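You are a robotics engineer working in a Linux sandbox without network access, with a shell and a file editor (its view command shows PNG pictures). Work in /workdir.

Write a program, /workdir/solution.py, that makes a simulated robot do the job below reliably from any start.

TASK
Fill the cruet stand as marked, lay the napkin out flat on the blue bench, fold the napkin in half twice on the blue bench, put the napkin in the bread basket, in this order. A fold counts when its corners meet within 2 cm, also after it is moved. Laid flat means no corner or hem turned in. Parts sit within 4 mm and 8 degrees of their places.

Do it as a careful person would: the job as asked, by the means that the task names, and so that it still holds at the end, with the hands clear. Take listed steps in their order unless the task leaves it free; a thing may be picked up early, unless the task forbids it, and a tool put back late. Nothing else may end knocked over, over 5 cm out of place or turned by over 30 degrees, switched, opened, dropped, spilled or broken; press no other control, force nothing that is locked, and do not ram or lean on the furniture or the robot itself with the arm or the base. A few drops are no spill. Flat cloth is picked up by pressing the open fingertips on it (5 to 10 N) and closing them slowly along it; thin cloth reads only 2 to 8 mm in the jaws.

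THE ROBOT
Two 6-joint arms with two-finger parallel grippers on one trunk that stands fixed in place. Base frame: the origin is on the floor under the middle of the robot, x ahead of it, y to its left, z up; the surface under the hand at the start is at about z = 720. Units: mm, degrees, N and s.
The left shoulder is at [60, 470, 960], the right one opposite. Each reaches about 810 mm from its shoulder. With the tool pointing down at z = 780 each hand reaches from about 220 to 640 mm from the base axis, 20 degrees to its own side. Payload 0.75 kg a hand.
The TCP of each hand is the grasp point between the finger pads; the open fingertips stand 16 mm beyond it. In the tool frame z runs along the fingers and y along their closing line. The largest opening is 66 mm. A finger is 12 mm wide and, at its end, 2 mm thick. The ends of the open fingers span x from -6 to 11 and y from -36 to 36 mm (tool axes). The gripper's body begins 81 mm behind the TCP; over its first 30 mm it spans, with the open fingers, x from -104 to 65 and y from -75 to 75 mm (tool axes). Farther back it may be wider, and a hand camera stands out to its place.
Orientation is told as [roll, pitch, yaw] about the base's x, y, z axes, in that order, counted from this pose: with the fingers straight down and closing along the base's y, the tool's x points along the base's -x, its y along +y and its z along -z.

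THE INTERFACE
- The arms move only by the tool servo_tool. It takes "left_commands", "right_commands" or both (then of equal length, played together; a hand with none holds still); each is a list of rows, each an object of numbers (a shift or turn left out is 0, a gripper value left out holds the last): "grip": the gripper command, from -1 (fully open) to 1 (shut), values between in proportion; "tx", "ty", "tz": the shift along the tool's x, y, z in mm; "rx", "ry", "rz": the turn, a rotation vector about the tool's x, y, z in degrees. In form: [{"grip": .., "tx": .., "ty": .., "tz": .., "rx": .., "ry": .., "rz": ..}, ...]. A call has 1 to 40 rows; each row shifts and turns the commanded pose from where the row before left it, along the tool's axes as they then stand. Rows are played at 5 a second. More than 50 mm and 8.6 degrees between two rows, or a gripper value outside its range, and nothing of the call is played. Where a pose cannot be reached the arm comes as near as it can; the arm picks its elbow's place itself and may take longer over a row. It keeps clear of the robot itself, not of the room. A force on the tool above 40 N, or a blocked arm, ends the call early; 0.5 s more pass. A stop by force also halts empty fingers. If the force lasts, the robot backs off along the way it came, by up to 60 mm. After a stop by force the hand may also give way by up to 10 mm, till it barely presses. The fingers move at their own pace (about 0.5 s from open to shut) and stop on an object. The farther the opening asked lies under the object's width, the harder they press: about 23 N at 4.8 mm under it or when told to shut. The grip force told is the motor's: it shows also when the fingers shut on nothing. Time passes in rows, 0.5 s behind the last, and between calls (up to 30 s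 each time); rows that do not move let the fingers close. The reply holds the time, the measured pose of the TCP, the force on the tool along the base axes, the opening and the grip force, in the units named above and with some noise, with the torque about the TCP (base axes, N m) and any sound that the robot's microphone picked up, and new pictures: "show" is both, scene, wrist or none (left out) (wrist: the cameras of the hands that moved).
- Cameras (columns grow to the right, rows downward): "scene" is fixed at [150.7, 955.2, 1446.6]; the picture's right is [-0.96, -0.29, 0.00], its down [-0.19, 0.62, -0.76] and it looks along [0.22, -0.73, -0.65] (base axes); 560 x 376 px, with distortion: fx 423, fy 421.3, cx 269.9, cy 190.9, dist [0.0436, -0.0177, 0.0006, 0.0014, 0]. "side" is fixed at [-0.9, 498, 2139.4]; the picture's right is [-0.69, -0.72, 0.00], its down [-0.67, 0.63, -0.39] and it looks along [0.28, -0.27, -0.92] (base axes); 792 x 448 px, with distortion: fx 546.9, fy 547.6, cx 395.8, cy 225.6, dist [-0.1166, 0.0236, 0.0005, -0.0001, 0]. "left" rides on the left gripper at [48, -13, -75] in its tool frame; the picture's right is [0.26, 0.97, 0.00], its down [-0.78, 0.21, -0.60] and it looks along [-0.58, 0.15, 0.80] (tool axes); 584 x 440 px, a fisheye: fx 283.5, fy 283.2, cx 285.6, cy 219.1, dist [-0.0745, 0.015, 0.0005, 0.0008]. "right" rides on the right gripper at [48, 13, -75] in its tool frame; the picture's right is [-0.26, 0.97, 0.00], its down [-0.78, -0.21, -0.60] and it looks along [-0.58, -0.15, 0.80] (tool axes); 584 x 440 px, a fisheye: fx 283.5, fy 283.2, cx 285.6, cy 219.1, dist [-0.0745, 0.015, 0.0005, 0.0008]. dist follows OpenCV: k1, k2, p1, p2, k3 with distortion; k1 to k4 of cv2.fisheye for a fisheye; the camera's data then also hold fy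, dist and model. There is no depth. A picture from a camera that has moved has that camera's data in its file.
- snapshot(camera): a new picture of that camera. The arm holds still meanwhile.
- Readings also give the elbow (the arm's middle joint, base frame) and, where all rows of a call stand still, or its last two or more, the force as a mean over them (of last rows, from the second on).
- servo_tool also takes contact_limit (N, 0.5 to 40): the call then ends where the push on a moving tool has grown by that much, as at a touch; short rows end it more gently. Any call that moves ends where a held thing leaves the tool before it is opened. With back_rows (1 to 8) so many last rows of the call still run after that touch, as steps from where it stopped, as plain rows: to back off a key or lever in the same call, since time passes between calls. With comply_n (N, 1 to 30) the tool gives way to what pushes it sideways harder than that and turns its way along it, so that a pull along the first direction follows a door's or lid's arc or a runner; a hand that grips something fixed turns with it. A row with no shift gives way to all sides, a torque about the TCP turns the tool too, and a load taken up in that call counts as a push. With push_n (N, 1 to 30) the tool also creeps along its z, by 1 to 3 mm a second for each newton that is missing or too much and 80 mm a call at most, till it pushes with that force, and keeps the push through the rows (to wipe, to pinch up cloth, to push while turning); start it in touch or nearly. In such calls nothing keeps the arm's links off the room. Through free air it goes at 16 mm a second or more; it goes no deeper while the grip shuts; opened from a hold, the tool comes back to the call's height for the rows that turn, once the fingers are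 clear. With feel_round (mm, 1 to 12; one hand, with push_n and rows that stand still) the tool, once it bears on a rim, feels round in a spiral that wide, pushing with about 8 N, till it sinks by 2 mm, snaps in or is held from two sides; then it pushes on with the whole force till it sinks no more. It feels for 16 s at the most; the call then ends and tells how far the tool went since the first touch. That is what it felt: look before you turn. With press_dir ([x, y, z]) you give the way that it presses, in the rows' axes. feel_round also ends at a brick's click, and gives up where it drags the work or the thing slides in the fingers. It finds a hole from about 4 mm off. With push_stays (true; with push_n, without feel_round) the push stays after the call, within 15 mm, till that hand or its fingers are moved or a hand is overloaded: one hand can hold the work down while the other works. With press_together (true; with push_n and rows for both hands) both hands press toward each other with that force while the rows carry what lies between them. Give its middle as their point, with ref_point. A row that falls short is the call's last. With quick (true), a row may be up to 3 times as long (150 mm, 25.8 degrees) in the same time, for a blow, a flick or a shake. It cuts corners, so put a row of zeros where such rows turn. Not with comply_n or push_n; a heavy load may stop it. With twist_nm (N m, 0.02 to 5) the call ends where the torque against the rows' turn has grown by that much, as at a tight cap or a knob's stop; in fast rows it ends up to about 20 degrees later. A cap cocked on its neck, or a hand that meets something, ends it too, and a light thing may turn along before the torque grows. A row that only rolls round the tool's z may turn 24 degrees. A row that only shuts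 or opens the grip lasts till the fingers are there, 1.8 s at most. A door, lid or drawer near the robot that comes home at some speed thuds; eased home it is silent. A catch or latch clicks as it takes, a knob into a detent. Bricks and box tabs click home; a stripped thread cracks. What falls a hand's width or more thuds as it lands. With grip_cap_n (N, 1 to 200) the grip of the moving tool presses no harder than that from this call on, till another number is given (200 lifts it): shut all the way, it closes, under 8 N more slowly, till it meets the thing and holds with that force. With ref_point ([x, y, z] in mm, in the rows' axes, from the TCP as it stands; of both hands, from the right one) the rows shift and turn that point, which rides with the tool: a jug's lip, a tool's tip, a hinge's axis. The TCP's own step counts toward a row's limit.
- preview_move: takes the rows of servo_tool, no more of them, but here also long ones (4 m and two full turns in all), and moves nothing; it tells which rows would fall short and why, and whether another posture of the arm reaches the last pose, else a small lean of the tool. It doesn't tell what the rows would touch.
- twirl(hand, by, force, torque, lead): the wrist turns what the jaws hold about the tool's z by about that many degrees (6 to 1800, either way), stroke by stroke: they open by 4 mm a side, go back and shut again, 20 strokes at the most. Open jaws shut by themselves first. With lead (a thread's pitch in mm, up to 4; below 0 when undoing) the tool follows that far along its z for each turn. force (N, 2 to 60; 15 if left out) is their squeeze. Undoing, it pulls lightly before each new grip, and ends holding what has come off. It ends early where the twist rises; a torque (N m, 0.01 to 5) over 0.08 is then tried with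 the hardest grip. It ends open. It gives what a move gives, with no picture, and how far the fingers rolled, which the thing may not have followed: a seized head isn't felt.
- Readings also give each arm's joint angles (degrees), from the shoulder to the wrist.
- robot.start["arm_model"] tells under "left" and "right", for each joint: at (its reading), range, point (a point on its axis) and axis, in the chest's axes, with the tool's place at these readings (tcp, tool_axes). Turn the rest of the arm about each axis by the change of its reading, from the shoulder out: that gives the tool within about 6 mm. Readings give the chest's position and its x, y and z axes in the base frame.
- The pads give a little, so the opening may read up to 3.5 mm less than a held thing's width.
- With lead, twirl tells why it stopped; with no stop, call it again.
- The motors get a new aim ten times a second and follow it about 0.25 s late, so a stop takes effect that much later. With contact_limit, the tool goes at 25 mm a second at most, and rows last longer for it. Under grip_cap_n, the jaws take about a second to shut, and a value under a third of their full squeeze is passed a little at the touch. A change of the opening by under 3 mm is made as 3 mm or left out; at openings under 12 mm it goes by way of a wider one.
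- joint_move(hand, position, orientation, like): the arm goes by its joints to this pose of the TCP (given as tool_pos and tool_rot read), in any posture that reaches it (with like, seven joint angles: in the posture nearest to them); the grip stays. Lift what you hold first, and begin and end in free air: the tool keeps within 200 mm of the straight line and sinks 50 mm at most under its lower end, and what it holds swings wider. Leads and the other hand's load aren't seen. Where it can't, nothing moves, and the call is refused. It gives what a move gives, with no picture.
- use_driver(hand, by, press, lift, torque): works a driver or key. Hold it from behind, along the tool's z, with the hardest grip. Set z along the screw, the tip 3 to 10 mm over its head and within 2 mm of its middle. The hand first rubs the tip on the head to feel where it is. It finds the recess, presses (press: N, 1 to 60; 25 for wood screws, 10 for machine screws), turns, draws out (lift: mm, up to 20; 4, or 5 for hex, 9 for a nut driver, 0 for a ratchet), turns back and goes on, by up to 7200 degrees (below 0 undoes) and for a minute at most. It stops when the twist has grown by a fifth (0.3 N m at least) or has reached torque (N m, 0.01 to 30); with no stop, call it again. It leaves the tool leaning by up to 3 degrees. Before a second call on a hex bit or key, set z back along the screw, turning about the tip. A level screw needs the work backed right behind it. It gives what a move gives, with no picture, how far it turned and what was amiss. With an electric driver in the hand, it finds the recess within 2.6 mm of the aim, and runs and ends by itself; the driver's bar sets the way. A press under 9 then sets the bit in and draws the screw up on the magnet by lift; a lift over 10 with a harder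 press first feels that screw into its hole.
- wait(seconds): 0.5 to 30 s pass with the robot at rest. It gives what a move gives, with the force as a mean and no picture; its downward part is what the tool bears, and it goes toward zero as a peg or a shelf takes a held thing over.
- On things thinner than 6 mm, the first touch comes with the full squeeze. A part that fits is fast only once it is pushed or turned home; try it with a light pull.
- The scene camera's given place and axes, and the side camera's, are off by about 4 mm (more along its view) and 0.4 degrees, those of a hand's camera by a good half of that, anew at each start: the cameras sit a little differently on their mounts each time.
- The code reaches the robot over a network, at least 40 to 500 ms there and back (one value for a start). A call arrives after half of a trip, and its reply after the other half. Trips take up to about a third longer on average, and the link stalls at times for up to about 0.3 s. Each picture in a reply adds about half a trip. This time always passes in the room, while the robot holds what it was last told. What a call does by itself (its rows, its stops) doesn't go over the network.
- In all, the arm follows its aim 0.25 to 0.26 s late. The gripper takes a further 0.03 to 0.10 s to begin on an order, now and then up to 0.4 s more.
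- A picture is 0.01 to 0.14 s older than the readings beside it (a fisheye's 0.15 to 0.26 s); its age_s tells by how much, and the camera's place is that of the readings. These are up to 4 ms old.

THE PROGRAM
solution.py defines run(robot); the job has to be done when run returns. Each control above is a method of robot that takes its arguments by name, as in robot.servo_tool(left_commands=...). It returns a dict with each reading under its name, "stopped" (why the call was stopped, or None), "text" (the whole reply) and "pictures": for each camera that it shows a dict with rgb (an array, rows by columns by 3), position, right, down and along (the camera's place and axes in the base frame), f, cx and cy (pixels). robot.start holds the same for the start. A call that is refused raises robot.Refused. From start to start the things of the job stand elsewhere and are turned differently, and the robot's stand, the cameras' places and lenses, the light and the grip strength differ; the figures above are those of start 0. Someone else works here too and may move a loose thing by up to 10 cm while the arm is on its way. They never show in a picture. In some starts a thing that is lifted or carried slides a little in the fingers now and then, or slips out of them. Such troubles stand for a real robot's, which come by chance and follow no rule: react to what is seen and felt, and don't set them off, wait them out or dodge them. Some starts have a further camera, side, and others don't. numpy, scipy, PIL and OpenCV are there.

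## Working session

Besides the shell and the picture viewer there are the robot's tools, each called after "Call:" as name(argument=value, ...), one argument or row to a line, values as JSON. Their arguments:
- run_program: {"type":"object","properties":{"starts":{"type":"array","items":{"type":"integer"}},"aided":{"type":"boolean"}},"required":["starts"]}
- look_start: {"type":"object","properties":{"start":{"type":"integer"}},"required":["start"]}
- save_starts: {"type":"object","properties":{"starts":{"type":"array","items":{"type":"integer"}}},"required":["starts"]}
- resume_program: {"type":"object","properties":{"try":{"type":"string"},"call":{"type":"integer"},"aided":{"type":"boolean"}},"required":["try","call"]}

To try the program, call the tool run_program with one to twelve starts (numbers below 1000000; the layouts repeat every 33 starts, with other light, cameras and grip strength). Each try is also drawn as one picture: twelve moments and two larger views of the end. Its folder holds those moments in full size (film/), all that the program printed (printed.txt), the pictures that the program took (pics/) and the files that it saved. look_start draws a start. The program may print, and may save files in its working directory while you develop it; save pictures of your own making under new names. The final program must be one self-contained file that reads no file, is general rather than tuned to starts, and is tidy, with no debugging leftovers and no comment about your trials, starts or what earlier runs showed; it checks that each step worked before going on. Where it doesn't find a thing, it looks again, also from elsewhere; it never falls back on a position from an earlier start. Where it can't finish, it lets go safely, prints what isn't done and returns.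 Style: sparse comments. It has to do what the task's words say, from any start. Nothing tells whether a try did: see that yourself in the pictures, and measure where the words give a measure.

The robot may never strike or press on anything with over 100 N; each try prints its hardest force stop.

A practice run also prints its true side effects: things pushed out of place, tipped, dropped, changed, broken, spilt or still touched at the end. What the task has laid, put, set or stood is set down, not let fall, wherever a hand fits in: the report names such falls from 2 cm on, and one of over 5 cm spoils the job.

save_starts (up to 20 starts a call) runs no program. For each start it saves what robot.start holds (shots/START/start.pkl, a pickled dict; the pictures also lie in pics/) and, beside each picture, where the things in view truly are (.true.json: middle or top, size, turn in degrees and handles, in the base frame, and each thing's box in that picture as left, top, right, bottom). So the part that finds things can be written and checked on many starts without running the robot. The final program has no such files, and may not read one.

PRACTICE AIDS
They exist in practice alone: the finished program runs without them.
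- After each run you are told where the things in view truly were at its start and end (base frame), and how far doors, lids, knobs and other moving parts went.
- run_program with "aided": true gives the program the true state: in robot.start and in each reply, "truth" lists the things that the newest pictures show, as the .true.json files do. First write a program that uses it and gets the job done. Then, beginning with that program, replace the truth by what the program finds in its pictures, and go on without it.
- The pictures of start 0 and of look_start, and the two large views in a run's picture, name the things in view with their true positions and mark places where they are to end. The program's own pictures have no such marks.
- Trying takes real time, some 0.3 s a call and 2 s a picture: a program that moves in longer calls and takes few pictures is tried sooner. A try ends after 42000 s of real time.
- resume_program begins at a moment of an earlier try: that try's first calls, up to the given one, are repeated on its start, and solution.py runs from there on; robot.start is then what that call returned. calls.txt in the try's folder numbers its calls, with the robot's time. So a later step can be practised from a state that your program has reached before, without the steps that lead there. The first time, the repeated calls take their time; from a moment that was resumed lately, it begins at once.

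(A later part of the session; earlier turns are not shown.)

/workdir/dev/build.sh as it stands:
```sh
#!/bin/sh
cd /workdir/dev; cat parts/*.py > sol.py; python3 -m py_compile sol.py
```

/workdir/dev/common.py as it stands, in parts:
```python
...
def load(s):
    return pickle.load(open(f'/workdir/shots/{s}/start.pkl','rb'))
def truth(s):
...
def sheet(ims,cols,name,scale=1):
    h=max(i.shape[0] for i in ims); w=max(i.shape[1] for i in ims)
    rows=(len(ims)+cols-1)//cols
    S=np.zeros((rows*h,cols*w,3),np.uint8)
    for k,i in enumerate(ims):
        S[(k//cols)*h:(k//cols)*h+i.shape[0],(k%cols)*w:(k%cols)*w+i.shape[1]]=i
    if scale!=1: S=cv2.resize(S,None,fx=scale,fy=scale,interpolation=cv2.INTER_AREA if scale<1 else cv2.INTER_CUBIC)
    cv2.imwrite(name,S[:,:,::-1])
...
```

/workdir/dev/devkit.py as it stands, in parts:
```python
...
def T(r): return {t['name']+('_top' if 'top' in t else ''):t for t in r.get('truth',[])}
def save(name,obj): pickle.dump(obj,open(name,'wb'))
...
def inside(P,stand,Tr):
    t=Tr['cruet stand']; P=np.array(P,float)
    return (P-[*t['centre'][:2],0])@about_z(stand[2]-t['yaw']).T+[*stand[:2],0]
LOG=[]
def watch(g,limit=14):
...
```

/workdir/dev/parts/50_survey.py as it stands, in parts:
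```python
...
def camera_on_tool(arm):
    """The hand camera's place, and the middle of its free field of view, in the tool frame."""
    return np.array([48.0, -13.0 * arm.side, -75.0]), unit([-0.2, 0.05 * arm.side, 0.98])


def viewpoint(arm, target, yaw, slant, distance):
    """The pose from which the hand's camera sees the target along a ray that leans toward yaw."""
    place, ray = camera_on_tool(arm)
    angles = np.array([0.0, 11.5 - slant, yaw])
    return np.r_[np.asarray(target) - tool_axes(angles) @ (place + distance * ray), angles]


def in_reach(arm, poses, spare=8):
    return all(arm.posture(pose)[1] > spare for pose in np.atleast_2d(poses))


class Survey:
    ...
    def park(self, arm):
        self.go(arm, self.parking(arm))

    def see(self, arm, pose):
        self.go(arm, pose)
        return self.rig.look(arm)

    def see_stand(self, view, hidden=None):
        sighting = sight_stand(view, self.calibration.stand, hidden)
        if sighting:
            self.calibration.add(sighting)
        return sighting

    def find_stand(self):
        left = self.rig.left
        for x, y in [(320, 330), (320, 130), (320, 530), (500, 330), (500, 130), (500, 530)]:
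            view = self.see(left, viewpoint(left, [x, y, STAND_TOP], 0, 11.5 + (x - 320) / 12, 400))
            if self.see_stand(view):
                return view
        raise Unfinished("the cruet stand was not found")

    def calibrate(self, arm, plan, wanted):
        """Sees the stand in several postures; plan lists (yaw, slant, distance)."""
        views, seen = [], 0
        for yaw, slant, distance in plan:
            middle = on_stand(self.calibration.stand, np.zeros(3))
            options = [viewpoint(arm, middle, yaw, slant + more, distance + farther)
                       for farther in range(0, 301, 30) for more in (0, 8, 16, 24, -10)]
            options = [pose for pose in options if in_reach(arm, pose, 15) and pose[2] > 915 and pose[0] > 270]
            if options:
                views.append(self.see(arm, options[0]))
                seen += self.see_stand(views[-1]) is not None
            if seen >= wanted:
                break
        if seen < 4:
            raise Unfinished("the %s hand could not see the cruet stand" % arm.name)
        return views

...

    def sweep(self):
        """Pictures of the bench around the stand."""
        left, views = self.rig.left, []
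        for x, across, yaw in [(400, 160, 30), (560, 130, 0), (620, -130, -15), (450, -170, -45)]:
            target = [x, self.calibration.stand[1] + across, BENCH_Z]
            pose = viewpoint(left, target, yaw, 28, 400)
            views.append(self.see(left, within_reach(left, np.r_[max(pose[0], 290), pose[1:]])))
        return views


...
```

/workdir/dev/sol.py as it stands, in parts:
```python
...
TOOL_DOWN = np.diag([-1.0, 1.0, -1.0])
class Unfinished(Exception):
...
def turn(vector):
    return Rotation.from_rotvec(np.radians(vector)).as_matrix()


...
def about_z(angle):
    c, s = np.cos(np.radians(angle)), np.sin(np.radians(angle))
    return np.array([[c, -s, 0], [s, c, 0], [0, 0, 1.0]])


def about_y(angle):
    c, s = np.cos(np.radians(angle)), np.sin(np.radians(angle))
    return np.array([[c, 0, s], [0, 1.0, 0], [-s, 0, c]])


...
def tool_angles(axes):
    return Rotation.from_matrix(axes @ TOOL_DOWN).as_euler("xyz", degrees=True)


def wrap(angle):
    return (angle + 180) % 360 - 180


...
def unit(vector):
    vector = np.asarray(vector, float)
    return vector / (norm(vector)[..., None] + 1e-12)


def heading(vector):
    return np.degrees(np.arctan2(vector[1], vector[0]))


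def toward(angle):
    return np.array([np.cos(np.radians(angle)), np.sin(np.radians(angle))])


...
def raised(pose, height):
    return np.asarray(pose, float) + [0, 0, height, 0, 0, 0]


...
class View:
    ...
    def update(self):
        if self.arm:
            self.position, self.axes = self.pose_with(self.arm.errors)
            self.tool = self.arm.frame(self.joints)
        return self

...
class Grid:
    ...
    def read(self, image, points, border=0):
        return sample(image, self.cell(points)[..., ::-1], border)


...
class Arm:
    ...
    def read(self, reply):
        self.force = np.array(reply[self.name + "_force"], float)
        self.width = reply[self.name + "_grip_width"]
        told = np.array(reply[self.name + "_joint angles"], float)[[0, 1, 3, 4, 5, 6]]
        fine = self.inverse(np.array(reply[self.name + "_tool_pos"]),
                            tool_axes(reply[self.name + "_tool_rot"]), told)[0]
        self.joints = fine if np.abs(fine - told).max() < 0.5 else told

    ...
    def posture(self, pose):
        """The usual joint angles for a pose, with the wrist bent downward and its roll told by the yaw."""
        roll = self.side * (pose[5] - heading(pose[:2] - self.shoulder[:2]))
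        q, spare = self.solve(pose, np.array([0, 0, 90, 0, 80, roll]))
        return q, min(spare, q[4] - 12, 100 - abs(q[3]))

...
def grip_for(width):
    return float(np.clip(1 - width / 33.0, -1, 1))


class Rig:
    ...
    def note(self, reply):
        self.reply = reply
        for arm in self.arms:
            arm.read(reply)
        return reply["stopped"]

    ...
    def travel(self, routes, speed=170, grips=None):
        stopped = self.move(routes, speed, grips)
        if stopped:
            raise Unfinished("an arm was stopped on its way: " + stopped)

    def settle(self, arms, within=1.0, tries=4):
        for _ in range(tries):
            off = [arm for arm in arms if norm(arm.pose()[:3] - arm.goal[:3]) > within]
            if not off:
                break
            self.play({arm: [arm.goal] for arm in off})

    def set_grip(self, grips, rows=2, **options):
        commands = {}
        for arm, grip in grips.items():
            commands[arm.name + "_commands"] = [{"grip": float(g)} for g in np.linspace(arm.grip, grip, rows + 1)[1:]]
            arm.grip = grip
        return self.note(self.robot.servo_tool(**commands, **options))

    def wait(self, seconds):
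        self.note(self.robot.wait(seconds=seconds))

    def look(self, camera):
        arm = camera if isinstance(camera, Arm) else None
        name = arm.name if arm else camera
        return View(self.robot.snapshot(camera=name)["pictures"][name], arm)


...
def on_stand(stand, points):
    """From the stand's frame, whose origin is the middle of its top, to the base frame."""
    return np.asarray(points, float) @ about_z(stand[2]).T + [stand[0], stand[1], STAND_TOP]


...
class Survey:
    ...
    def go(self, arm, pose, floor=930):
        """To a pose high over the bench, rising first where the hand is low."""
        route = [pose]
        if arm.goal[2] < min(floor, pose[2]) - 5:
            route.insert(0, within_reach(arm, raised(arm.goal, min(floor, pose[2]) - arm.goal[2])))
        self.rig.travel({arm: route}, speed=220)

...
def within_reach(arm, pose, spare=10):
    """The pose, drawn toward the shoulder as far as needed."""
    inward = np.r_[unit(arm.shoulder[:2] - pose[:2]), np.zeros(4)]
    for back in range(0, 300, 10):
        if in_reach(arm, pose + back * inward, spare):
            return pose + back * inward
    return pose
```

```bash
cd /workdir/dev && python3 - <<'E'
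import re
p='parts/50_survey.py'; s=open(p).read()
s=s.replace('''def in_reach(arm''','''def aimed(arm, wrist, target, roll):
    """The pose with the wrist at this point and the camera on the target, rolled about its line of sight."""
    place, axes = camera_on_tool(arm)[0] + [0, 0, arm.hand], TOOL_DOWN
    for _ in range(8):
        line = unit(target - wrist - axes @ place)
        yaw = heading((target - wrist)[:2])
        level = about_z(yaw) @ about_y(11.5 - np.degrees(np.arctan2(line[:2] @ toward(yaw), -line[2])))
        axes = turn(roll * line) @ level @ TOOL_DOWN
    return np.r_[wrist + arm.hand * axes[:, 2], tool_angles(axes)]


def in_reach(arm''',1)
a=s.index('    def calibrate(self'); b=s.index('    def sweep')
s=s[:a]+'''    def calibrate(self, arm, poses, wanted):
        """Sees the stand in several postures."""
        views, seen = [], 0
        for pose in poses:
            if seen < wanted and in_reach(arm, pose, 8):
                views.append(self.see(arm, pose))
                seen += self.see_stand(views[-1]) is not None
        if seen < 4:
            raise Unfinished("the %s hand could not see the cruet stand" % arm.name)
        return views

    def middle(self):
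        return on_stand(self.calibration.stand, np.zeros(3))

    def near_poses(self, arm):
        for yaw, slant, distance in [(80, 30, 300), (140, 15, 280), (20, 0, 270), (-60, 35, 320), (-120, 25, 300),
                                     (-170, 35, 380), (-90, 5, 270), (-30, 20, 300), (40, 20, 300)]:
            options = [viewpoint(arm, self.middle(), yaw, slant + more, distance + farther)
                       for farther in range(0, 301, 30) for more in (0, 8, 16, 24, -10)]
            yield from [pose for pose in options if in_reach(arm, pose, 15) and pose[2] > 915 and pose[0] > 270][:1]

    def far_poses(self, arm):
        for azimuth, radius, z, roll in [(62, 540, 1130, 0), (68, 560, 1080, 40), (52, 560, 1090, 30),
                                         (45, 550, 1080, -25), (55, 500, 1170, -45), (66, 560, 1070, -30),
                                         (66, 500, 1200, 20), (56, 570, 1060, 0), (60, 530, 1140, 45)]:
            wrist = np.r_[arm.shoulder[:2] + radius * toward(azimuth), z]
            yield aimed(arm, wrist, self.middle(), roll)

    def calibrate_both(self):
        left, right = self.rig.arms
        self.park(right)
        views = [self.find_stand()]
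        self.park(left)
        self.calibrate(right, self.far_poses(right), 6)
        self.park(right)
        return views + self.calibrate(left, self.near_poses(left), 7)

'''+s[b:]
open(p,'w').write(s)
E
./build.sh; cat > c1.py <<'E'
from devkit import *
from common import load, truth
class R: start=load(0)
g=Rig(R); S=Survey(g)
for s in range(33):
    t=truth(s)['cruet stand']; S.calibration.places=[np.r_[t['centre'][:2],t['yaw']]]
    P=np.array(list(S.far_poses(g.right)))
    print(s,[round(g.right.posture(p)[1]) for p in P],P[:,2].min().round(),P[:,5].min().round(),P[:,5].max().round(),len(list(S.near_poses(g.left))))
print(P)
E
python3 c1.py
```

```text
0 [29, 22, 22, 25, 36, 22, 37, 18, 32] 922.0 34.0 145.0 9
1 [29, 22, 22, 25, 40, 22, 37, 18, 32] 915.0 46.0 152.0 3
2 [29, 22, 22, 25, 36, 22, 37, 18, 32] 933.0 40.0 151.0 7
3 [29, 22, 22, 25, 33, 21, 37, 18, 32] 930.0 31.0 143.0 8
4 [29, 22, 22, 25, 40, 22, 37, 18, 32] 927.0 49.0 156.0 3
5 [29, 22, 22, 25, 40, 22, 37, 18, 32] 885.0 20.0 144.0 8
6 [29, 22, 22, 25, 34, 22, 37, 18, 32] 929.0 34.0 145.0 8
7 [29, 22, 22, 25, 40, 22, 37, 18, 32] 910.0 44.0 151.0 7
8 [29, 22, 22, 25, 34, 22, 37, 18, 32] 929.0 34.0 145.0 8
9 [29, 22, 22, 25, 40, 22, 37, 18, 32] 921.0 49.0 155.0 3
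10 [29, 22, 22, 25, 35, 22, 37, 18, 32] 930.0 36.0 147.0 7
11 [29, 22, 22, 25, 38, 22, 37, 18, 32] 929.0 43.0 152.0 3
12 [29, 22, 22, 25, 39, 22, 37, 18, 32] 914.0 37.0 146.0 7
13 [29, 22, 22, 25, 40, 22, 37, 18, 32] 918.0 53.0 157.0 3
14 [29, 22, 22, 25, 33, 21, 37, 18, 32] 931.0 32.0 144.0 8
15 [29, 21, 22, 25, 28, 19, 37, 18, 32] 932.0 21.0 135.0 8
16 [29, 22, 22, 25, 40, 22, 37, 18, 32] 923.0 45.0 152.0 3
17 [29, 22, 22, 25, 40, 22, 37, 18, 32] 912.0 44.0 151.0 7
18 [29, 22, 22, 25, 40, 22, 37, 18, 32] 913.0 47.0 153.0 3
19 [29, 22, 22, 25, 35, 22, 37, 18, 32] 920.0 29.0 140.0 9
20 [29, 22, 22, 25, 38, 22, 37, 18, 32] 922.0 40.0 149.0 7
21 [29, 22, 22, 25, 35, 22, 37, 18, 32] 935.0 38.0 149.0 7
22 [29, 22, 22, 25, 32, 20, 37, 18, 32] 936.0 33.0 145.0 8
23 [29, 22, 22, 25, 40, 22, 37, 18, 32] 910.0 55.0 158.0 3
24 [29, 22, 22, 25, 34, 22, 37, 18, 32] 933.0 35.0 147.0 8
25 [29, 22, 22, 25, 40, 22, 37, 18, 32] 915.0 54.0 158.0 3
26 [29, 22, 22, 25, 38, 22, 37, 18, 32] 909.0 30.0 141.0 8
27 [29, 22, 22, 25, 40, 22, 37, 18, 32] 910.0 37.0 146.0 7
28 [29, 22, 22, 25, 37, 22, 37, 18, 32] 911.0 26.0 139.0 8
29 [29, 22, 22, 25, 38, 22, 37, 18, 32] 928.0 43.0 152.0 3
30 [29, 22, 22, 25, 40, 22, 37, 18, 32] 913.0 44.0 151.0 7
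31 [29, 22, 22, 25, 36, 22, 37, 18, 32] 925.0 36.0 146.0 8
32 [29, 22, 22, 25, 40, 22, 37, 18, 32] 916.0 41.0 149.0 7
[[ 303.8  123.1  967.9    0.   -35.7   94.8]
 [ 261.   179.3  928.7   31.4  -27.4   40.9]
 [ 343.   100.5  950.8   30.   -36.4   71.4]
 [ 406.1   66.   951.9  -29.7  -42.4  146.4]
 [ 348.8   75.7 1023.8  -36.1  -25.   149.1]
 [ 305.7  172.5  920.2  -27.   -32.7  125.6]
 [ 258.9   95.5 1032.5   15.5  -29.5   63. ]
 [ 340.   135.1  915.7    0.   -43.7  106.3]
 [ 290.5  115.4  989.2   34.   -24.4   46.8]]
```

```bash
cd /workdir/dev && sed -i 's/pose\[2\] > 915 and pose\[0\] > 270/pose[2] > 915 and pose[0] > 215/' parts/50_survey.py && ./build.sh && cat > c1.py <<'E'
from devkit import *
from common import load, truth
class R: start=load(0)
g=Rig(R); S=Survey(g)
n=[]
for s in range(33):
    t=truth(s)['cruet stand']; S.calibration.places=[np.r_[t['centre'][:2],t['yaw']]]
    P=np.array(list(S.near_poses(g.left))); n.append(len(P))
    if s in (4,23): print(np.c_[P,[g.left.posture(p)[0] for p in P]])
print(n)
E
python3 c1.py
```

```text
[[ 225.9  287.2  951.5    0.   -18.5   80.    57.7   -8.   122.5  -12.5   79.6  141.5]
 [ 268.2  377.5  934.6    0.    11.5   20.    17.8  -13.   129.9    7.4   72.4   35. ]
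 [ 267.6  422.2  957.8    0.   -13.5 -120.     1.8  -20.2  131.8   12.3   75.2 -122. ]
 [ 331.9  389.6 1030.1    0.   -13.5 -170.    12.8   -5.8  103.5    5.2   94.8 -157.3]
 [ 237.5  351.5  936.7    0.     6.5  -90.    38.5  -19.6  134.8   -5.4   69.   -49.4]
 [ 231.7  368.4  966.8    0.     1.5  -30.    30.6  -26.8  133.9    0.    74.4    0.6]
 [ 234.5  361.5  966.8    0.     1.5   40.    30.5  -26.2  133.5    1.5   73.2   70.1]]
[[ 227.9  180.2  951.5    0.   -18.5   80.    66.     8.9  101.9  -10.3   84.8  148.3]
 [ 270.2  270.5  934.6    0.    11.5   20.    36.9   -3.6  119.9   10.2   70.3   52.9]
 [ 269.6  315.2  957.8    0.   -13.5 -120.    26.2  -14.6  126.8   14.4   69.3  -99.1]
 [ 380.7  290.9 1009.1    0.   -23.5 -170.    22.5   15.    83.1   12.6  101.8 -147.1]
 [ 239.5  244.5  936.7    0.     6.5  -90.    54.1   -4.6  120.    -4.1   69.9  -34.3]
 [ 233.7  261.4  966.8    0.     1.5  -30.    49.9  -12.5  121.8    0.5   72.1   19.7]
 [ 236.5  254.5  966.8    0.     1.5   40.    49.6  -12.   121.4    1.6   70.7   89.1]]
[9, 8, 8, 8, 7, 8, 8, 8, 8, 7, 8, 8, 8, 7, 8, 8, 8, 8, 8, 9, 8, 8, 8, 7, 8, 7, 8, 8, 8, 8, 8, 8, 8]
```

```bash
cd /workdir && cat >> dev/devkit.py <<'E'
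def keep(g,S,name='state.pkl',**more):
    """state for resume_program"""
    d=dict(g.__dict__); 
    for k in ('robot','play','look','reply'): d.pop(k,None)
    sg=S.calibration.sightings
    for s,_ in sg: s.view.rgb=s.view.rgb[:1,:1]
    save(name,dict(rig=d,cal=S.calibration,**more))
def back(robot,path,cls=None):
    d=pickle.load(open(path if '/' in path[:1] else '/workdir/runs/%s/state.pkl'%path,'rb'))
    g=Rig.__new__(Rig); g.__dict__.update(d['rig']); g.robot=robot
    S=(cls or Survey)(g); S.calibration=d['cal']; g.wait(0.5); watch(g)
    return g,S,d
def tru(g):
    """all truth via a fixed camera"""
    out={}
    for c in g.fixed: out.update(T(g.robot.snapshot(camera=c)))
    return out
E
cat > solution.py <<'E'
import sys; sys.path.insert(0,'/workdir/dev')
from devkit import *
def run(robot):
    g=Rig(robot); watch(g); S=Survey(g); T0=T(robot.start)
    views=S.calibrate_both()
    C=S.calibration; print(len(C.places),[sum(s.view.arm is a for s,p in C.sightings) for a in g.arms],C.stand)
    n=inside(T0['napkin']['centre'],C.stand,T0)
    V=[]
    for sl,d in [(25,330),(30,220)]:
        p=within_reach(g.left,viewpoint(g.left,n,-45,sl,d)); V.append(S.see(g.left,p))
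    S.park(g.left)
    save('log.pkl',dict(views=V,T=T0,LOG=LOG))
    keep(g,S,T0=T0)
E
```

```text
(no output)
```

Call:
run_program(
  starts=[0],
  aided=true,
)

```text
start 0: the program ran to its end; ended at 54 s after 36 calls; force stops 0; side effects: none; picture: runs/009_start0/film.png
truly, at the start (base frame, mm): cruet stand middle [320.0, 361.0, 798.0], turned -67.0 degrees; oil flask middle [430.0, 620.0, 783.0], turned -153.0 degrees; vinegar flask middle [584.0, 507.0, 783.0], turned 114.0 degrees; salt shaker middle [603.0, 321.0, 752.0], turned -137.0 degrees; pepper shaker middle [499.0, 333.0, 752.0], turned 139.0 degrees; toothpick pot middle [489.0, 464.0, 753.0], turned 77.0 degrees; napkin middle [479.0, 103.0, 743.0], its own corners [[418.0, 142.0, 724.0], [473.0, 30.0, 730.0], [584.0, 75.0, 725.0], [467.0, 248.0, 722.0]], 25% lying open; blue bench top [440.0, 110.0, 720.0], turned -90.0 degrees; bread basket top [355.0, -210.0, 726.0], turned -90.0 degrees; bread basket middle [355.0, -210.0, 735.0], turned -90.0 degrees
truly, at the end (base frame, mm): cruet stand middle [320.0, 361.0, 798.0], turned -67.0 degrees; oil flask middle [430.0, 620.0, 783.0], turned -153.0 degrees; vinegar flask middle [584.0, 507.0, 783.0], turned 114.0 degrees; salt shaker middle [603.0, 321.0, 752.0], turned -137.0 degrees; pepper shaker middle [499.0, 333.0, 752.0], turned 139.0 degrees; toothpick pot middle [489.0, 464.0, 753.0], turned 77.0 degrees; napkin middle [479.0, 103.0, 743.0], its own corners [[418.0, 142.0, 724.0], [473.0, 30.0, 730.0], [584.0, 75.0, 725.0], [467.0, 248.0, 722.0]], 25% lying open; blue bench top [440.0, 110.0, 720.0], turned -90.0 degrees; bread basket top [355.0, -210.0, 726.0], turned -90.0 degrees
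1 [8, 6] [325.9 361.  -68.3]
```

```bash
cd /workdir/dev && cat > c2.py <<'E'
from devkit import *
from common import sheet
d=pickle.load(open('../runs/009_start0/log.pkl','rb'))
ims=[]
for v in d['views']:
    im=v.rgb.copy()
    ims.append(im)
sheet(ims,2,'o.png',1.4)
E
python3 c2.py; tail -3 ../runs/009_start0/calls.txt | cut -c1-200
```

```text
34 50.5 s servo_tool
35 50.5 s snapshot
36 53.5 s servo_tool
```

View /workdir/dev/o.png

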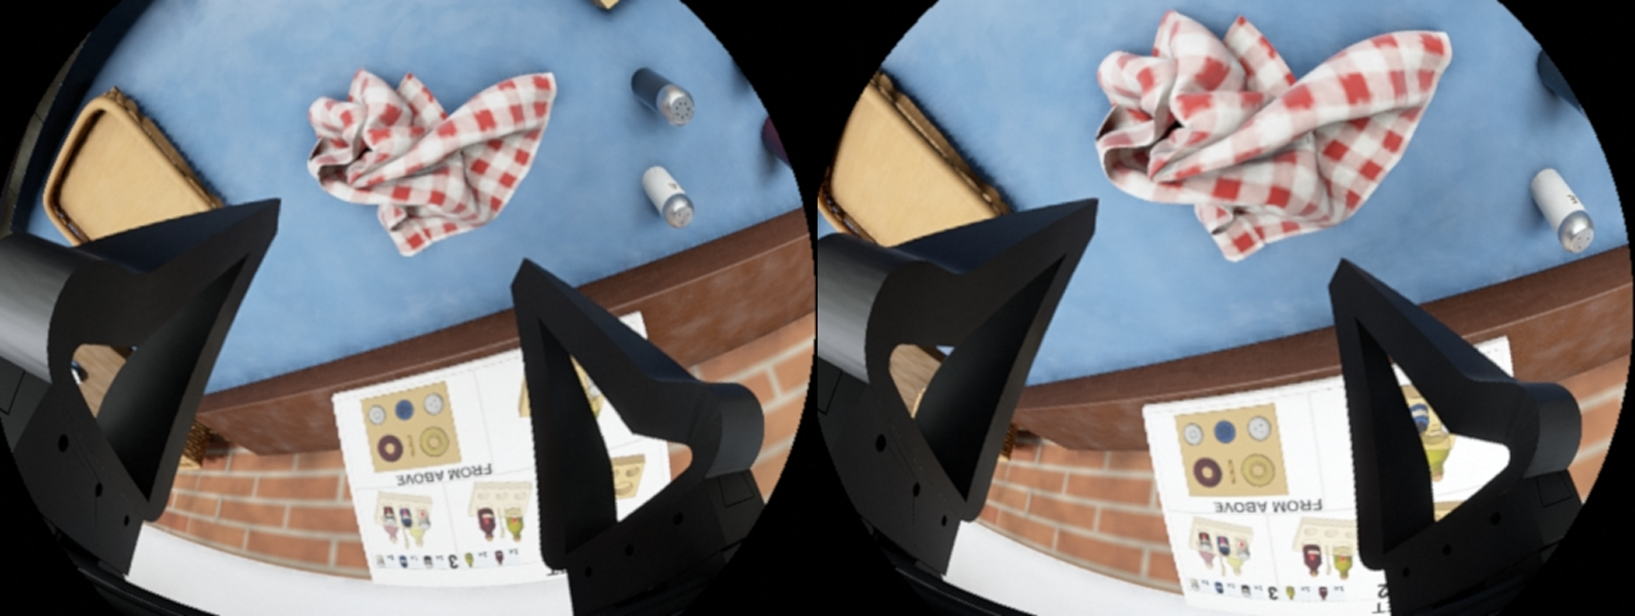

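```bash
cd /workdir && cat > solution.py <<'E'
import sys; sys.path.insert(0,'/workdir/dev')
from devkit import *
def run(robot):
    g,S,d=back(robot,'009_start0'); T0=d['T0']; C=S.calibration; L,R=g.arms
    def nap(tag):
        t=tru(g).get('napkin')
        if t: print(tag,inside(t['own_corners'],C.stand,T0).round().tolist(),t['lies_open'],t['top_z'])
        return t
    t=nap('start'); oc=inside(t['own_corners'],C.stand,T0); c=inside(t['centre'],C.stand,T0)
    k=oc[3]; inw=unit(c[:2]-k[:2]); xy=k[:2]+18*inw
    yaw=wrap(heading(inw)); print(yaw)
    p=np.r_[xy,800,0,0,yaw]
    g.set_grip({L:grip_for(45)})
    S.go(L,raised(p,100)); g.travel({L:[p]}); g.settle([L]); V=[g.look(L)]
    g.travel({L:[raised(p,-50)]},speed=80); print('above',L.pose(),L.force)
    st=g.note(robot.servo_tool(left_commands=[{}]*6,push_n=7)); print('push',st,L.pose(),L.force,g.reply['time_s'])
    V.append(g.look(L))
    st=g.set_grip({L:1},rows=10,push_n=7); print('shut',st,L.pose(),L.force,L.width,g.reply['time_s'])
    V.append(g.look(L)); nap('pinched')
    L.goal=L.pose()
    g.travel({L:[raised(p,0)]},speed=100); print('up',L.width); V.append(g.look(L)); nap('up')
    q=np.array([400,150,1200,0,-30,-45.]); print(L.posture(q))
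    g.travel({L:[np.r_[420,180,1000,0,-10,-60],q]},speed=150); print('up',L.width,L.pose()); g.wait(1); V.append(g.look(L)); nap('hang')
    p=aimed(R,np.array([330,-330,1080.]),np.array([400,150,980.]),0); print(p,R.posture(p))
    g.travel({R:[p]}); V.append(g.look(R)); V.append(g.look('side')); V.append(g.look('scene')); nap('hang')
    save('log.pkl',dict(views=V))
    keep(g,S,T0=T0)
E
cat > dev/show.py <<'E'
import sys,glob
from devkit import *
from common import sheet
d=pickle.load(open(glob.glob('/workdir/runs/%s*/log.pkl'%sys.argv[1])[0],'rb'))
V=d['views']; cols=int(sys.argv[2]) if len(sys.argv)>2 else 3
if len(sys.argv)>4: V=[V[int(i)] for i in sys.argv[4].split(',')]
ims=[cv2.putText(np.ascontiguousarray(v.rgb[:440,:584] if v.rgb.shape[1]<700 else v.rgb[:440,100:684]).copy(),str(i),(5,20),0,.7,(0,255,0),2) for i,v in enumerate(V)]
sheet(ims,cols,'/workdir/dev/o.png',float(sys.argv[3]) if len(sys.argv)>3 else 0.8)
E
```

```text
(no output)
```

Call:
resume_program(
  try="009_start0",
  call=36,
  aided=true,
)

```text
start 0: the program ran to its end; ended at 83 s after 33 calls; force stops 0; side effects: cs napkin is still touched; picture: runs/010_start0/film.png
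truly, at the start (base frame, mm): cruet stand middle [320.0, 361.0, 798.0], turned -67.0 degrees; oil flask middle [430.0, 620.0, 783.0], turned -153.0 degrees; vinegar flask middle [584.0, 507.0, 783.0], turned 114.0 degrees; salt shaker middle [603.0, 321.0, 752.0], turned -137.0 degrees; pepper shaker middle [499.0, 333.0, 752.0], turned 139.0 degrees; toothpick pot middle [489.0, 464.0, 753.0], turned 77.0 degrees; napkin middle [479.0, 103.0, 743.0], its own corners [[418.0, 142.0, 724.0], [473.0, 30.0, 730.0], [584.0, 75.0, 725.0], [467.0, 248.0, 722.0]], 25% lying open; blue bench top [440.0, 110.0, 720.0], turned -90.0 degrees; bread basket top [355.0, -210.0, 726.0], turned -90.0 degrees; bread basket middle [355.0, -210.0, 735.0], turned -90.0 degrees
truly, at the end (base frame, mm): cruet stand middle [320.0, 361.0, 798.0], turned -67.0 degrees; oil flask middle [430.0, 620.0, 783.0], turned -153.0 degrees; vinegar flask middle [584.0, 507.0, 783.0], turned 114.0 degrees; salt shaker middle [603.0, 321.0, 752.0], turned -137.0 degrees; pepper shaker middle [499.0, 333.0, 752.0], turned 139.0 degrees; toothpick pot middle [489.0, 464.0, 753.0], turned 77.0 degrees; napkin middle [409.0, 138.0, 1021.0], its own corners [[371.0, 162.0, 932.0], [464.0, 118.0, 819.0], [440.0, 183.0, 941.0], [375.0, 161.0, 1184.0]], 13% lying open; blue bench top [440.0, 110.0, 720.0], turned -90.0 degrees; bread basket top [355.0, -210.0, 726.0], turned -90.0 degrees; bread basket middle [355.0, -210.0, 735.0], turned -90.0 degrees
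start [[419.0, 140.0, 724.0], [472.0, 27.0, 730.0], [584.0, 69.0, 725.0], [470.0, 245.0, 722.0]] 0.25 789.0
-86.53979430634061
above [470.1 227.1 748.4  -0.3   0.3 -86.5] [-1.8  1.8  2.2]
push None [472.1 225.4 742.8   0.4  -0.2 -86.5] [-2.4  1.5 11.8] 66.9
shut None [472.7 224.  743.    0.6  -0.4 -86.6] [ 1.   1.3 11.6] 2.1 71.7
pinched [[418.0, 138.0, 724.0], [472.0, 29.0, 732.0], [588.0, 87.0, 723.0], [467.0, 242.0, 730.0]] 0.23 791.0
up 2.1
up [[408.0, 136.0, 721.0], [475.0, 31.0, 732.0], [588.0, 99.0, 723.0], [462.0, 245.0, 783.0]] 0.24 793.0
(array([40.4,  5.8, 60.9,  6.1, 87.1, -3.2]), np.float64(38.939718466069735))
up 2.1 [ 398.8  150.6 1199.9    0.2  -29.6  -45.2]
hang [[373.0, 161.0, 930.0], [464.0, 112.0, 817.0], [442.0, 178.0, 939.0], [376.0, 160.0, 1182.0]] 0.13 1207.0
[ 357.9 -138.9 1029.     0.   -75.2   81.7] (array([  28.1,    1.5,  125.4,  100.3,   51.2, -124.4]), np.float64(-0.26076590130787736))
hang [[373.0, 161.0, 932.0], [465.0, 115.0, 819.0], [442.0, 180.0, 941.0], [376.0, 160.0, 1184.0]] 0.13 1209.0
```

```bash
cd /workdir/dev && python3 show.py 010 3 0.85
```

```text
(no output)
```

View /workdir/dev/o.png

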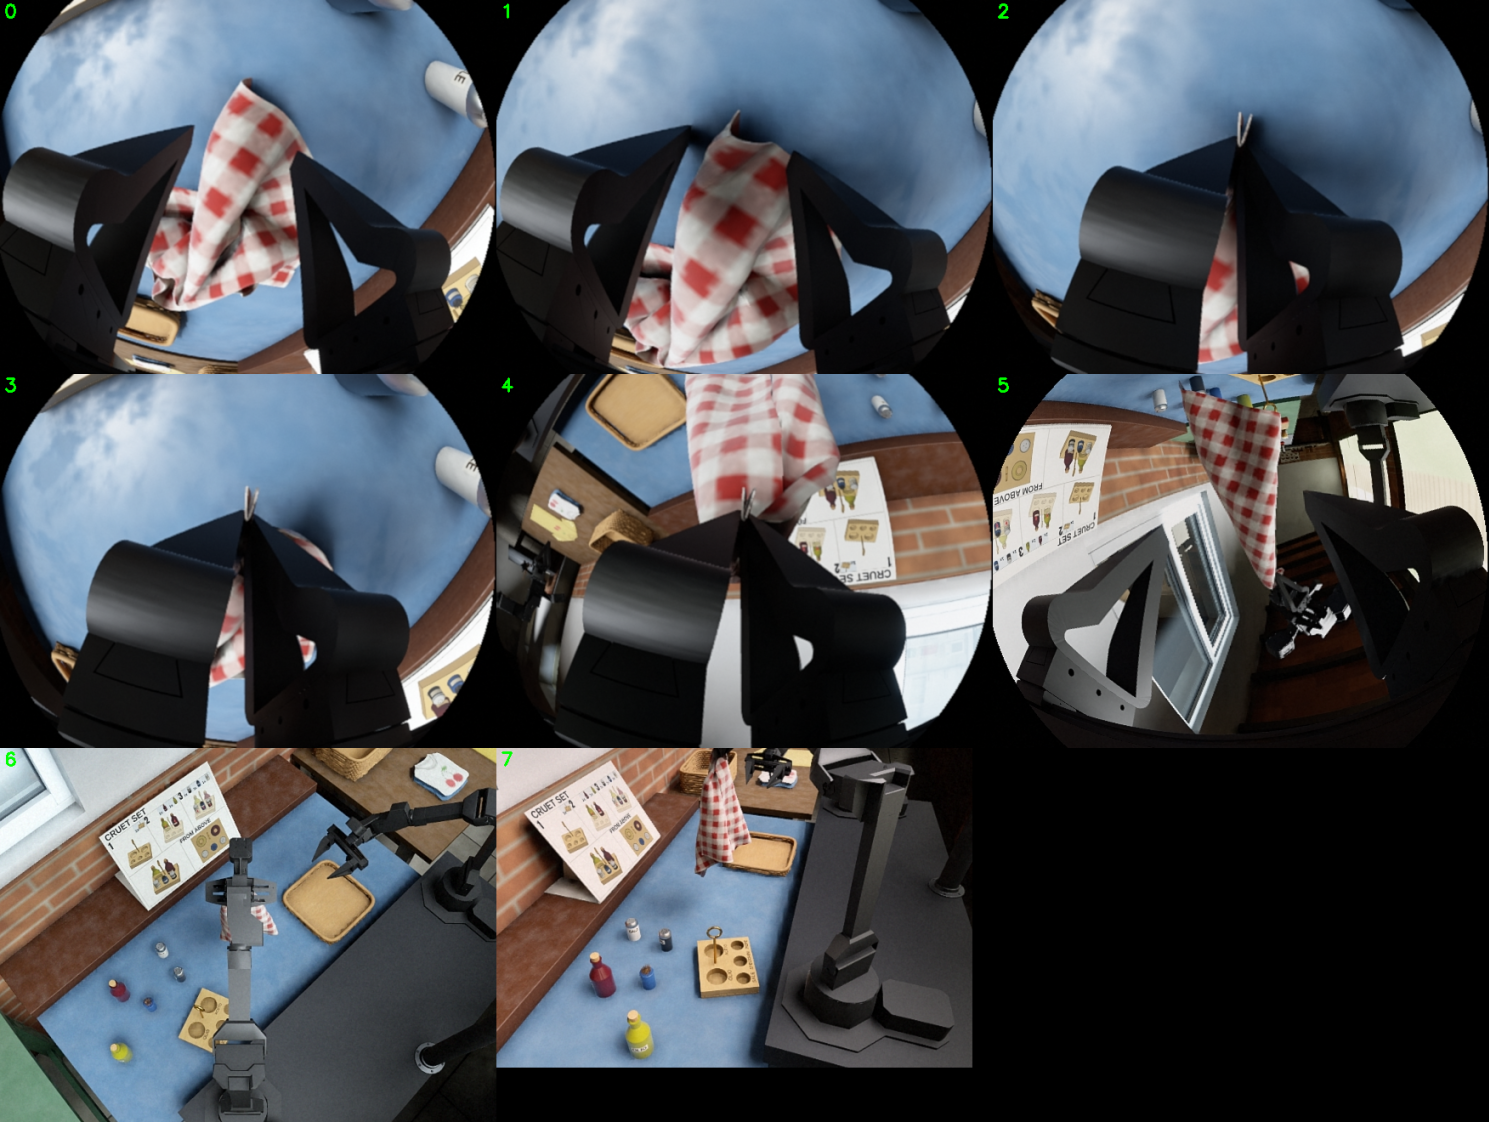

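```bash
cd /workdir
cat >> dev/devkit.py <<'E'
class Nap:
    def __init__(s,g,S,T0): s.g,s.S,s.T0=g,S,T0
    def __call__(s,tag=None):
        t=T(s.g.robot.snapshot(camera='side' if 'side' in s.g.fixed else 'scene')).get('napkin') or tru(s.g).get('napkin')
        if not t: print(tag,'not in view'); return None
        oc=inside(t['own_corners'],s.S.calibration.stand,s.T0); s.t=t
        if tag: print(tag,oc.round().astype(int).tolist(),t['lies_open'],t['top_z'],{k:v for k,v in t.items() if k not in('box','centre','corners','lies_open','name','own_corners','top_z')} or '')
        return oc
E
cat > solution.py <<'E'
import sys; sys.path.insert(0,'/workdir/dev')
from devkit import *
def run(robot):
    g,S,d=back(robot,'010_start0'); T0=d['T0']; C=S.calibration; L,R=g.arms; nap=Nap(g,S,T0); V=[]
    # touch the bare bench with the right hand
    for xy in [(330,-20),]:
        p=np.r_[xy,850,0,0,30]; g.travel({R:[raised(p,100),p,raised(p,-100)]})
        st=g.note(robot.servo_tool(right_commands=[{}]*8,push_n=7)); print('push',st,R.pose(),R.force); R.goal=R.pose()
        g.travel({R:[p]})
    S.park(R)
    g.travel({L:[[600,120,1130,0,-30,0],[600,120,1080,0,-30,0],[450,120,880,0,-15,0],[300,120,770,0,0,0],[280,120,750,0,0,0]]},speed=150); nap('laid')
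    V.append(g.look('side'))
    g.set_grip({L:grip_for(30)}); g.travel({L:[raised(L.goal,100)]}); oc=nap('free')
    V.append(S.see(L,viewpoint(L,[450,120,720],0,20,330)))
    save('log.pkl',dict(views=V))
    keep(g,S,T0=T0)
E
```

```text
(no output)
```

Call:
resume_program(
  try="010_start0",
  call=69,
  aided=true,
)

```text
start 0: the program ran to its end; ended at 110 s after 13 calls; force stops 0; side effects: none; picture: runs/011_start0/film.png
truly, at the start (base frame, mm): cruet stand middle [320.0, 361.0, 798.0], turned -67.0 degrees; oil flask middle [430.0, 620.0, 783.0], turned -153.0 degrees; vinegar flask middle [584.0, 507.0, 783.0], turned 114.0 degrees; salt shaker middle [603.0, 321.0, 752.0], turned -137.0 degrees; pepper shaker middle [499.0, 333.0, 752.0], turned 139.0 degrees; toothpick pot middle [489.0, 464.0, 753.0], turned 77.0 degrees; napkin middle [479.0, 103.0, 743.0], its own corners [[418.0, 142.0, 724.0], [473.0, 30.0, 730.0], [584.0, 75.0, 725.0], [467.0, 248.0, 722.0]], 25% lying open; blue bench top [440.0, 110.0, 720.0], turned -90.0 degrees; bread basket top [355.0, -210.0, 726.0], turned -90.0 degrees; bread basket middle [355.0, -210.0, 735.0], turned -90.0 degrees
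truly, at the end (base frame, mm): cruet stand middle [320.0, 361.0, 798.0], turned -67.0 degrees; oil flask middle [430.0, 620.0, 783.0], turned -153.0 degrees; vinegar flask middle [584.0, 507.0, 783.0], turned 114.0 degrees; salt shaker middle [603.0, 321.0, 752.0], turned -137.0 degrees; pepper shaker middle [499.0, 333.0, 752.0], turned 139.0 degrees; toothpick pot middle [489.0, 464.0, 753.0], turned 77.0 degrees; napkin middle [468.0, 136.0, 731.0], its own corners [[528.0, 123.0, 721.0], [583.0, 174.0, 721.0], [478.0, 200.0, 721.0], [251.0, 108.0, 725.0]], 38% lying open; blue bench top [440.0, 110.0, 720.0], turned -90.0 degrees; bread basket top [355.0, -210.0, 726.0], turned -90.0 degrees; bread basket middle [355.0, -210.0, 735.0], turned -90.0 degrees; leaflet middle [827.0, 56.0, 903.0], turned -90.0 degrees
push None [328.3 -20.  741.6   0.4  -0.2  29.7] [-3.5 -8.  11.8]
laid [[529, 118, 721], [585, 168, 721], [480, 197, 721], [257, 110, 733]] 0.37 756.0 
free [[529, 118, 721], [585, 168, 721], [480, 197, 721], [251, 110, 725]] 0.38 754.0
```

```bash
cd /workdir; tail -2 runs/010_start0/calls.txt; ls runs | tail -2; cd dev; python3 show.py 011 2 1
```

```text
68 83.0 s snapshot
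69 83.1 s snapshot
010_start0
011_start0
```

View /workdir/dev/o.png

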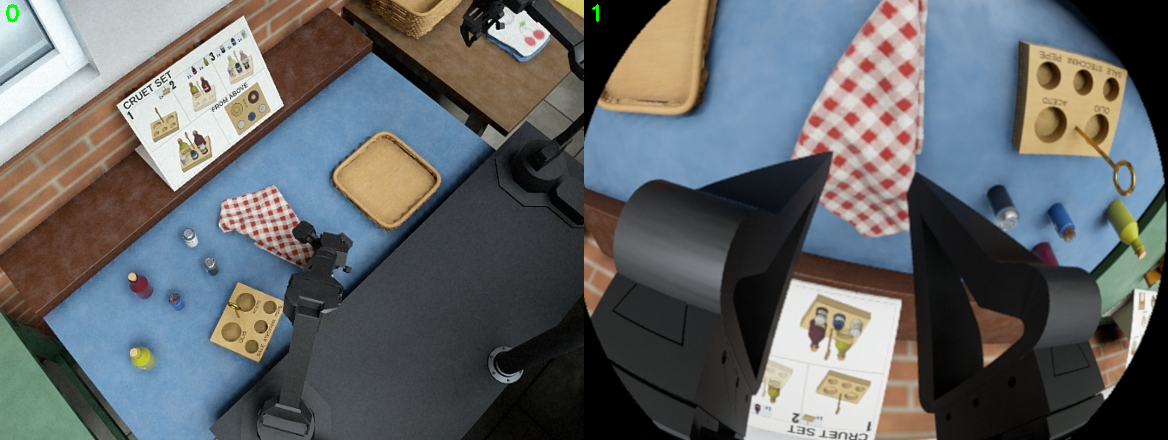

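```bash
cd /workdir; cat runs/011_start0/calls.txt | tail -14
```

```text
69 83.1 s snapshot
70 84.2 s wait
71 88.7 s servo_tool
72 90.9 s servo_tool
73 92.2 s servo_tool
74 95.6 s servo_tool
75 101.6 s servo_tool
76 101.6 s snapshot
77 101.7 s snapshot
78 107.5 s servo_tool
79 108.7 s servo_tool
80 108.7 s snapshot
81 110.3 s servo_tool
82 110.3 s snapshot
```

```bash
cd /workdir/dev && python3 -c "
from common import *
for s in range(33):
    t=truth(s); b=t['blue bench_top']; k=t.get('bread basket'); c=t['cruet stand']
    y=np.radians(c['yaw']); h=abs(85*np.sin(y))+abs(70*np.cos(y)); hx=abs(85*np.cos(y))+abs(70*np.sin(y))
    print(s,b['top'][:2],b['size'][1],k and k['centre'][:2],'strip',k['centre'][1]+125,round(c['centre'][1]-h),round(c['centre'][1]-h-k['centre'][1]-125),'standx',round(c['centre'][0]+hx),'side' in load(s)['pictures'])
"
```

```text
0 [440.0, 110.0] 530.0 [355.0, -210.0] strip -85.0 255 340 standx 418 True
1 [440.0, -40.0] 530.0 [355.0, -360.0] strip -235.0 209 444 standx 350 True
2 [440.0, 110.0] 530.0 [355.0, -210.0] strip -85.0 337 422 standx 352 True
3 [490.0, 110.0] 530.0 [405.0, -210.0] strip -85.0 325 410 standx 410 True
4 [390.0, 60.0] 530.0 [305.0, -260.0] strip -135.0 276 411 standx 315 True
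5 [490.0, -90.0] 530.0 [405.0, -410.0] strip -285.0 75 360 standx 415 True
6 [440.0, 160.0] 530.0 [355.0, -160.0] strip -35.0 305 340 standx 407 True
7 [440.0, -40.0] 530.0 [355.0, -360.0] strip -235.0 182 417 standx 365 True
8 [490.0, 110.0] 530.0 [405.0, -210.0] strip -85.0 311 396 standx 400 TrueTraceback (most recent call last):
  File "<string>", line 6, in <module>
    print(s,b['top'][:2],b['size'][1],k and k['centre'][:2],'strip',k['centre'][1]+125,round(c['centre'][1]-h),round(c['centre'][1]-h-k['centre'][1]-125),'standx',round(c['centre'][0]+hx),'side' in load(s)['pictures'])
                                                                    ~^^^^^^^^^^
TypeError: 'NoneType' object is not subscriptable
```

```bash
cd /workdir/dev && python3 -c "
from common import *
o=[]
for s in range(33):
    t=truth(s); b=t['blue bench_top']['top']; c=t['cruet stand']
    y=np.radians(c['yaw']); h=abs(85*np.sin(y))+abs(70*np.cos(y)); hx=abs(85*np.cos(y))+abs(70*np.sin(y))
    o.append('%d:bx%d y[%d,%d] w%d%s'%(s,b[0],b[1]-195,c['centre'][1]-h,c['centre'][1]-h-b[1]+195,'' if 'side' in load(s)['pictures'] else ' noside'))
print('; '.join(o))
"
```

```text
Traceback (most recent call last):
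  File "<string>", line 5, in <module>
    t=truth(s); b=t['blue bench_top']['top']; c=t['cruet stand']
                  ~^^^^^^^^^^^^^^^^^^
KeyError: 'blue bench_top'
```

```bash
cd /workdir/dev && cat >> common.py <<'E'
def layout(s):
    t=truth(s%33)
    if s%33+33<40: t={**truth(s%33+33),**t}
    if 'blue bench_top' in t: b=t['blue bench_top']['top'][:2]
    elif 'bread basket' in t: b=list(np.array(t['bread basket']['centre'][:2])+[85,320])
    else: b=None
    return t,b
E
python3 -c "
from common import *
o=[]
for s in range(33):
    t,b=layout(s); c=t['cruet stand']
    y=np.radians(c['yaw']); h=abs(85*np.sin(y))+abs(70*np.cos(y)); hx=abs(85*np.cos(y))+abs(70*np.sin(y))
    o.append('%d:bx%d y[%d,%d] w%d%s'%(s,b[0],b[1]-195,c['centre'][1]-h,c['centre'][1]-h-b[1]+195,'' if 'side' in load(s)['pictures'] else ' noside') if b else '%d:?'%s)
print('; '.join(o))
"
```

```text
0:bx440 y[-85,255] w340; 1:bx440 y[-235,209] w444; 2:bx440 y[-85,336] w421; 3:bx490 y[-85,325] w410; 4:bx390 y[-135,276] w411; 5:bx490 y[-285,75] w360; 6:bx440 y[-35,305] w340; 7:bx440 y[-235,182] w417; 8:bx490 y[-85,311] w396; 9:bx390 y[-185,230] w415; 10:bx440 y[-35,303] w338; 11:bx440 y[-135,306] w441; 12:bx440 y[-135,208] w343; 13:bx390 y[-135,212] w347; 14:bx490 y[-85,332] w417; 15:bx490 y[-85,336] w421; 16:bx390 y[-185,247] w432; 17:bx440 y[-235,200] w435; 18:bx440 y[-235,198] w433; 19:bx440 y[-135,251] w386; 20:bx440 y[-135,256] w391; 21:bx440 y[-35,338] w373; 22:bx490 y[-85,355] w440; 23:bx390 y[-235,175] w410; 24:bx390 y[-85,332] w417; 25:bx390 y[-185,197] w382; 26:bx440 y[-135,200] w335; 27:bx390 y[-185,188] w373; 28:bx440 y[-135,208] w343; 29:bx440 y[-135,295] w430; 30:bx440 y[-135,202] w337; 31:bx440 y[-135,287] w422; 32:bx440 y[-235,205] w440
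```

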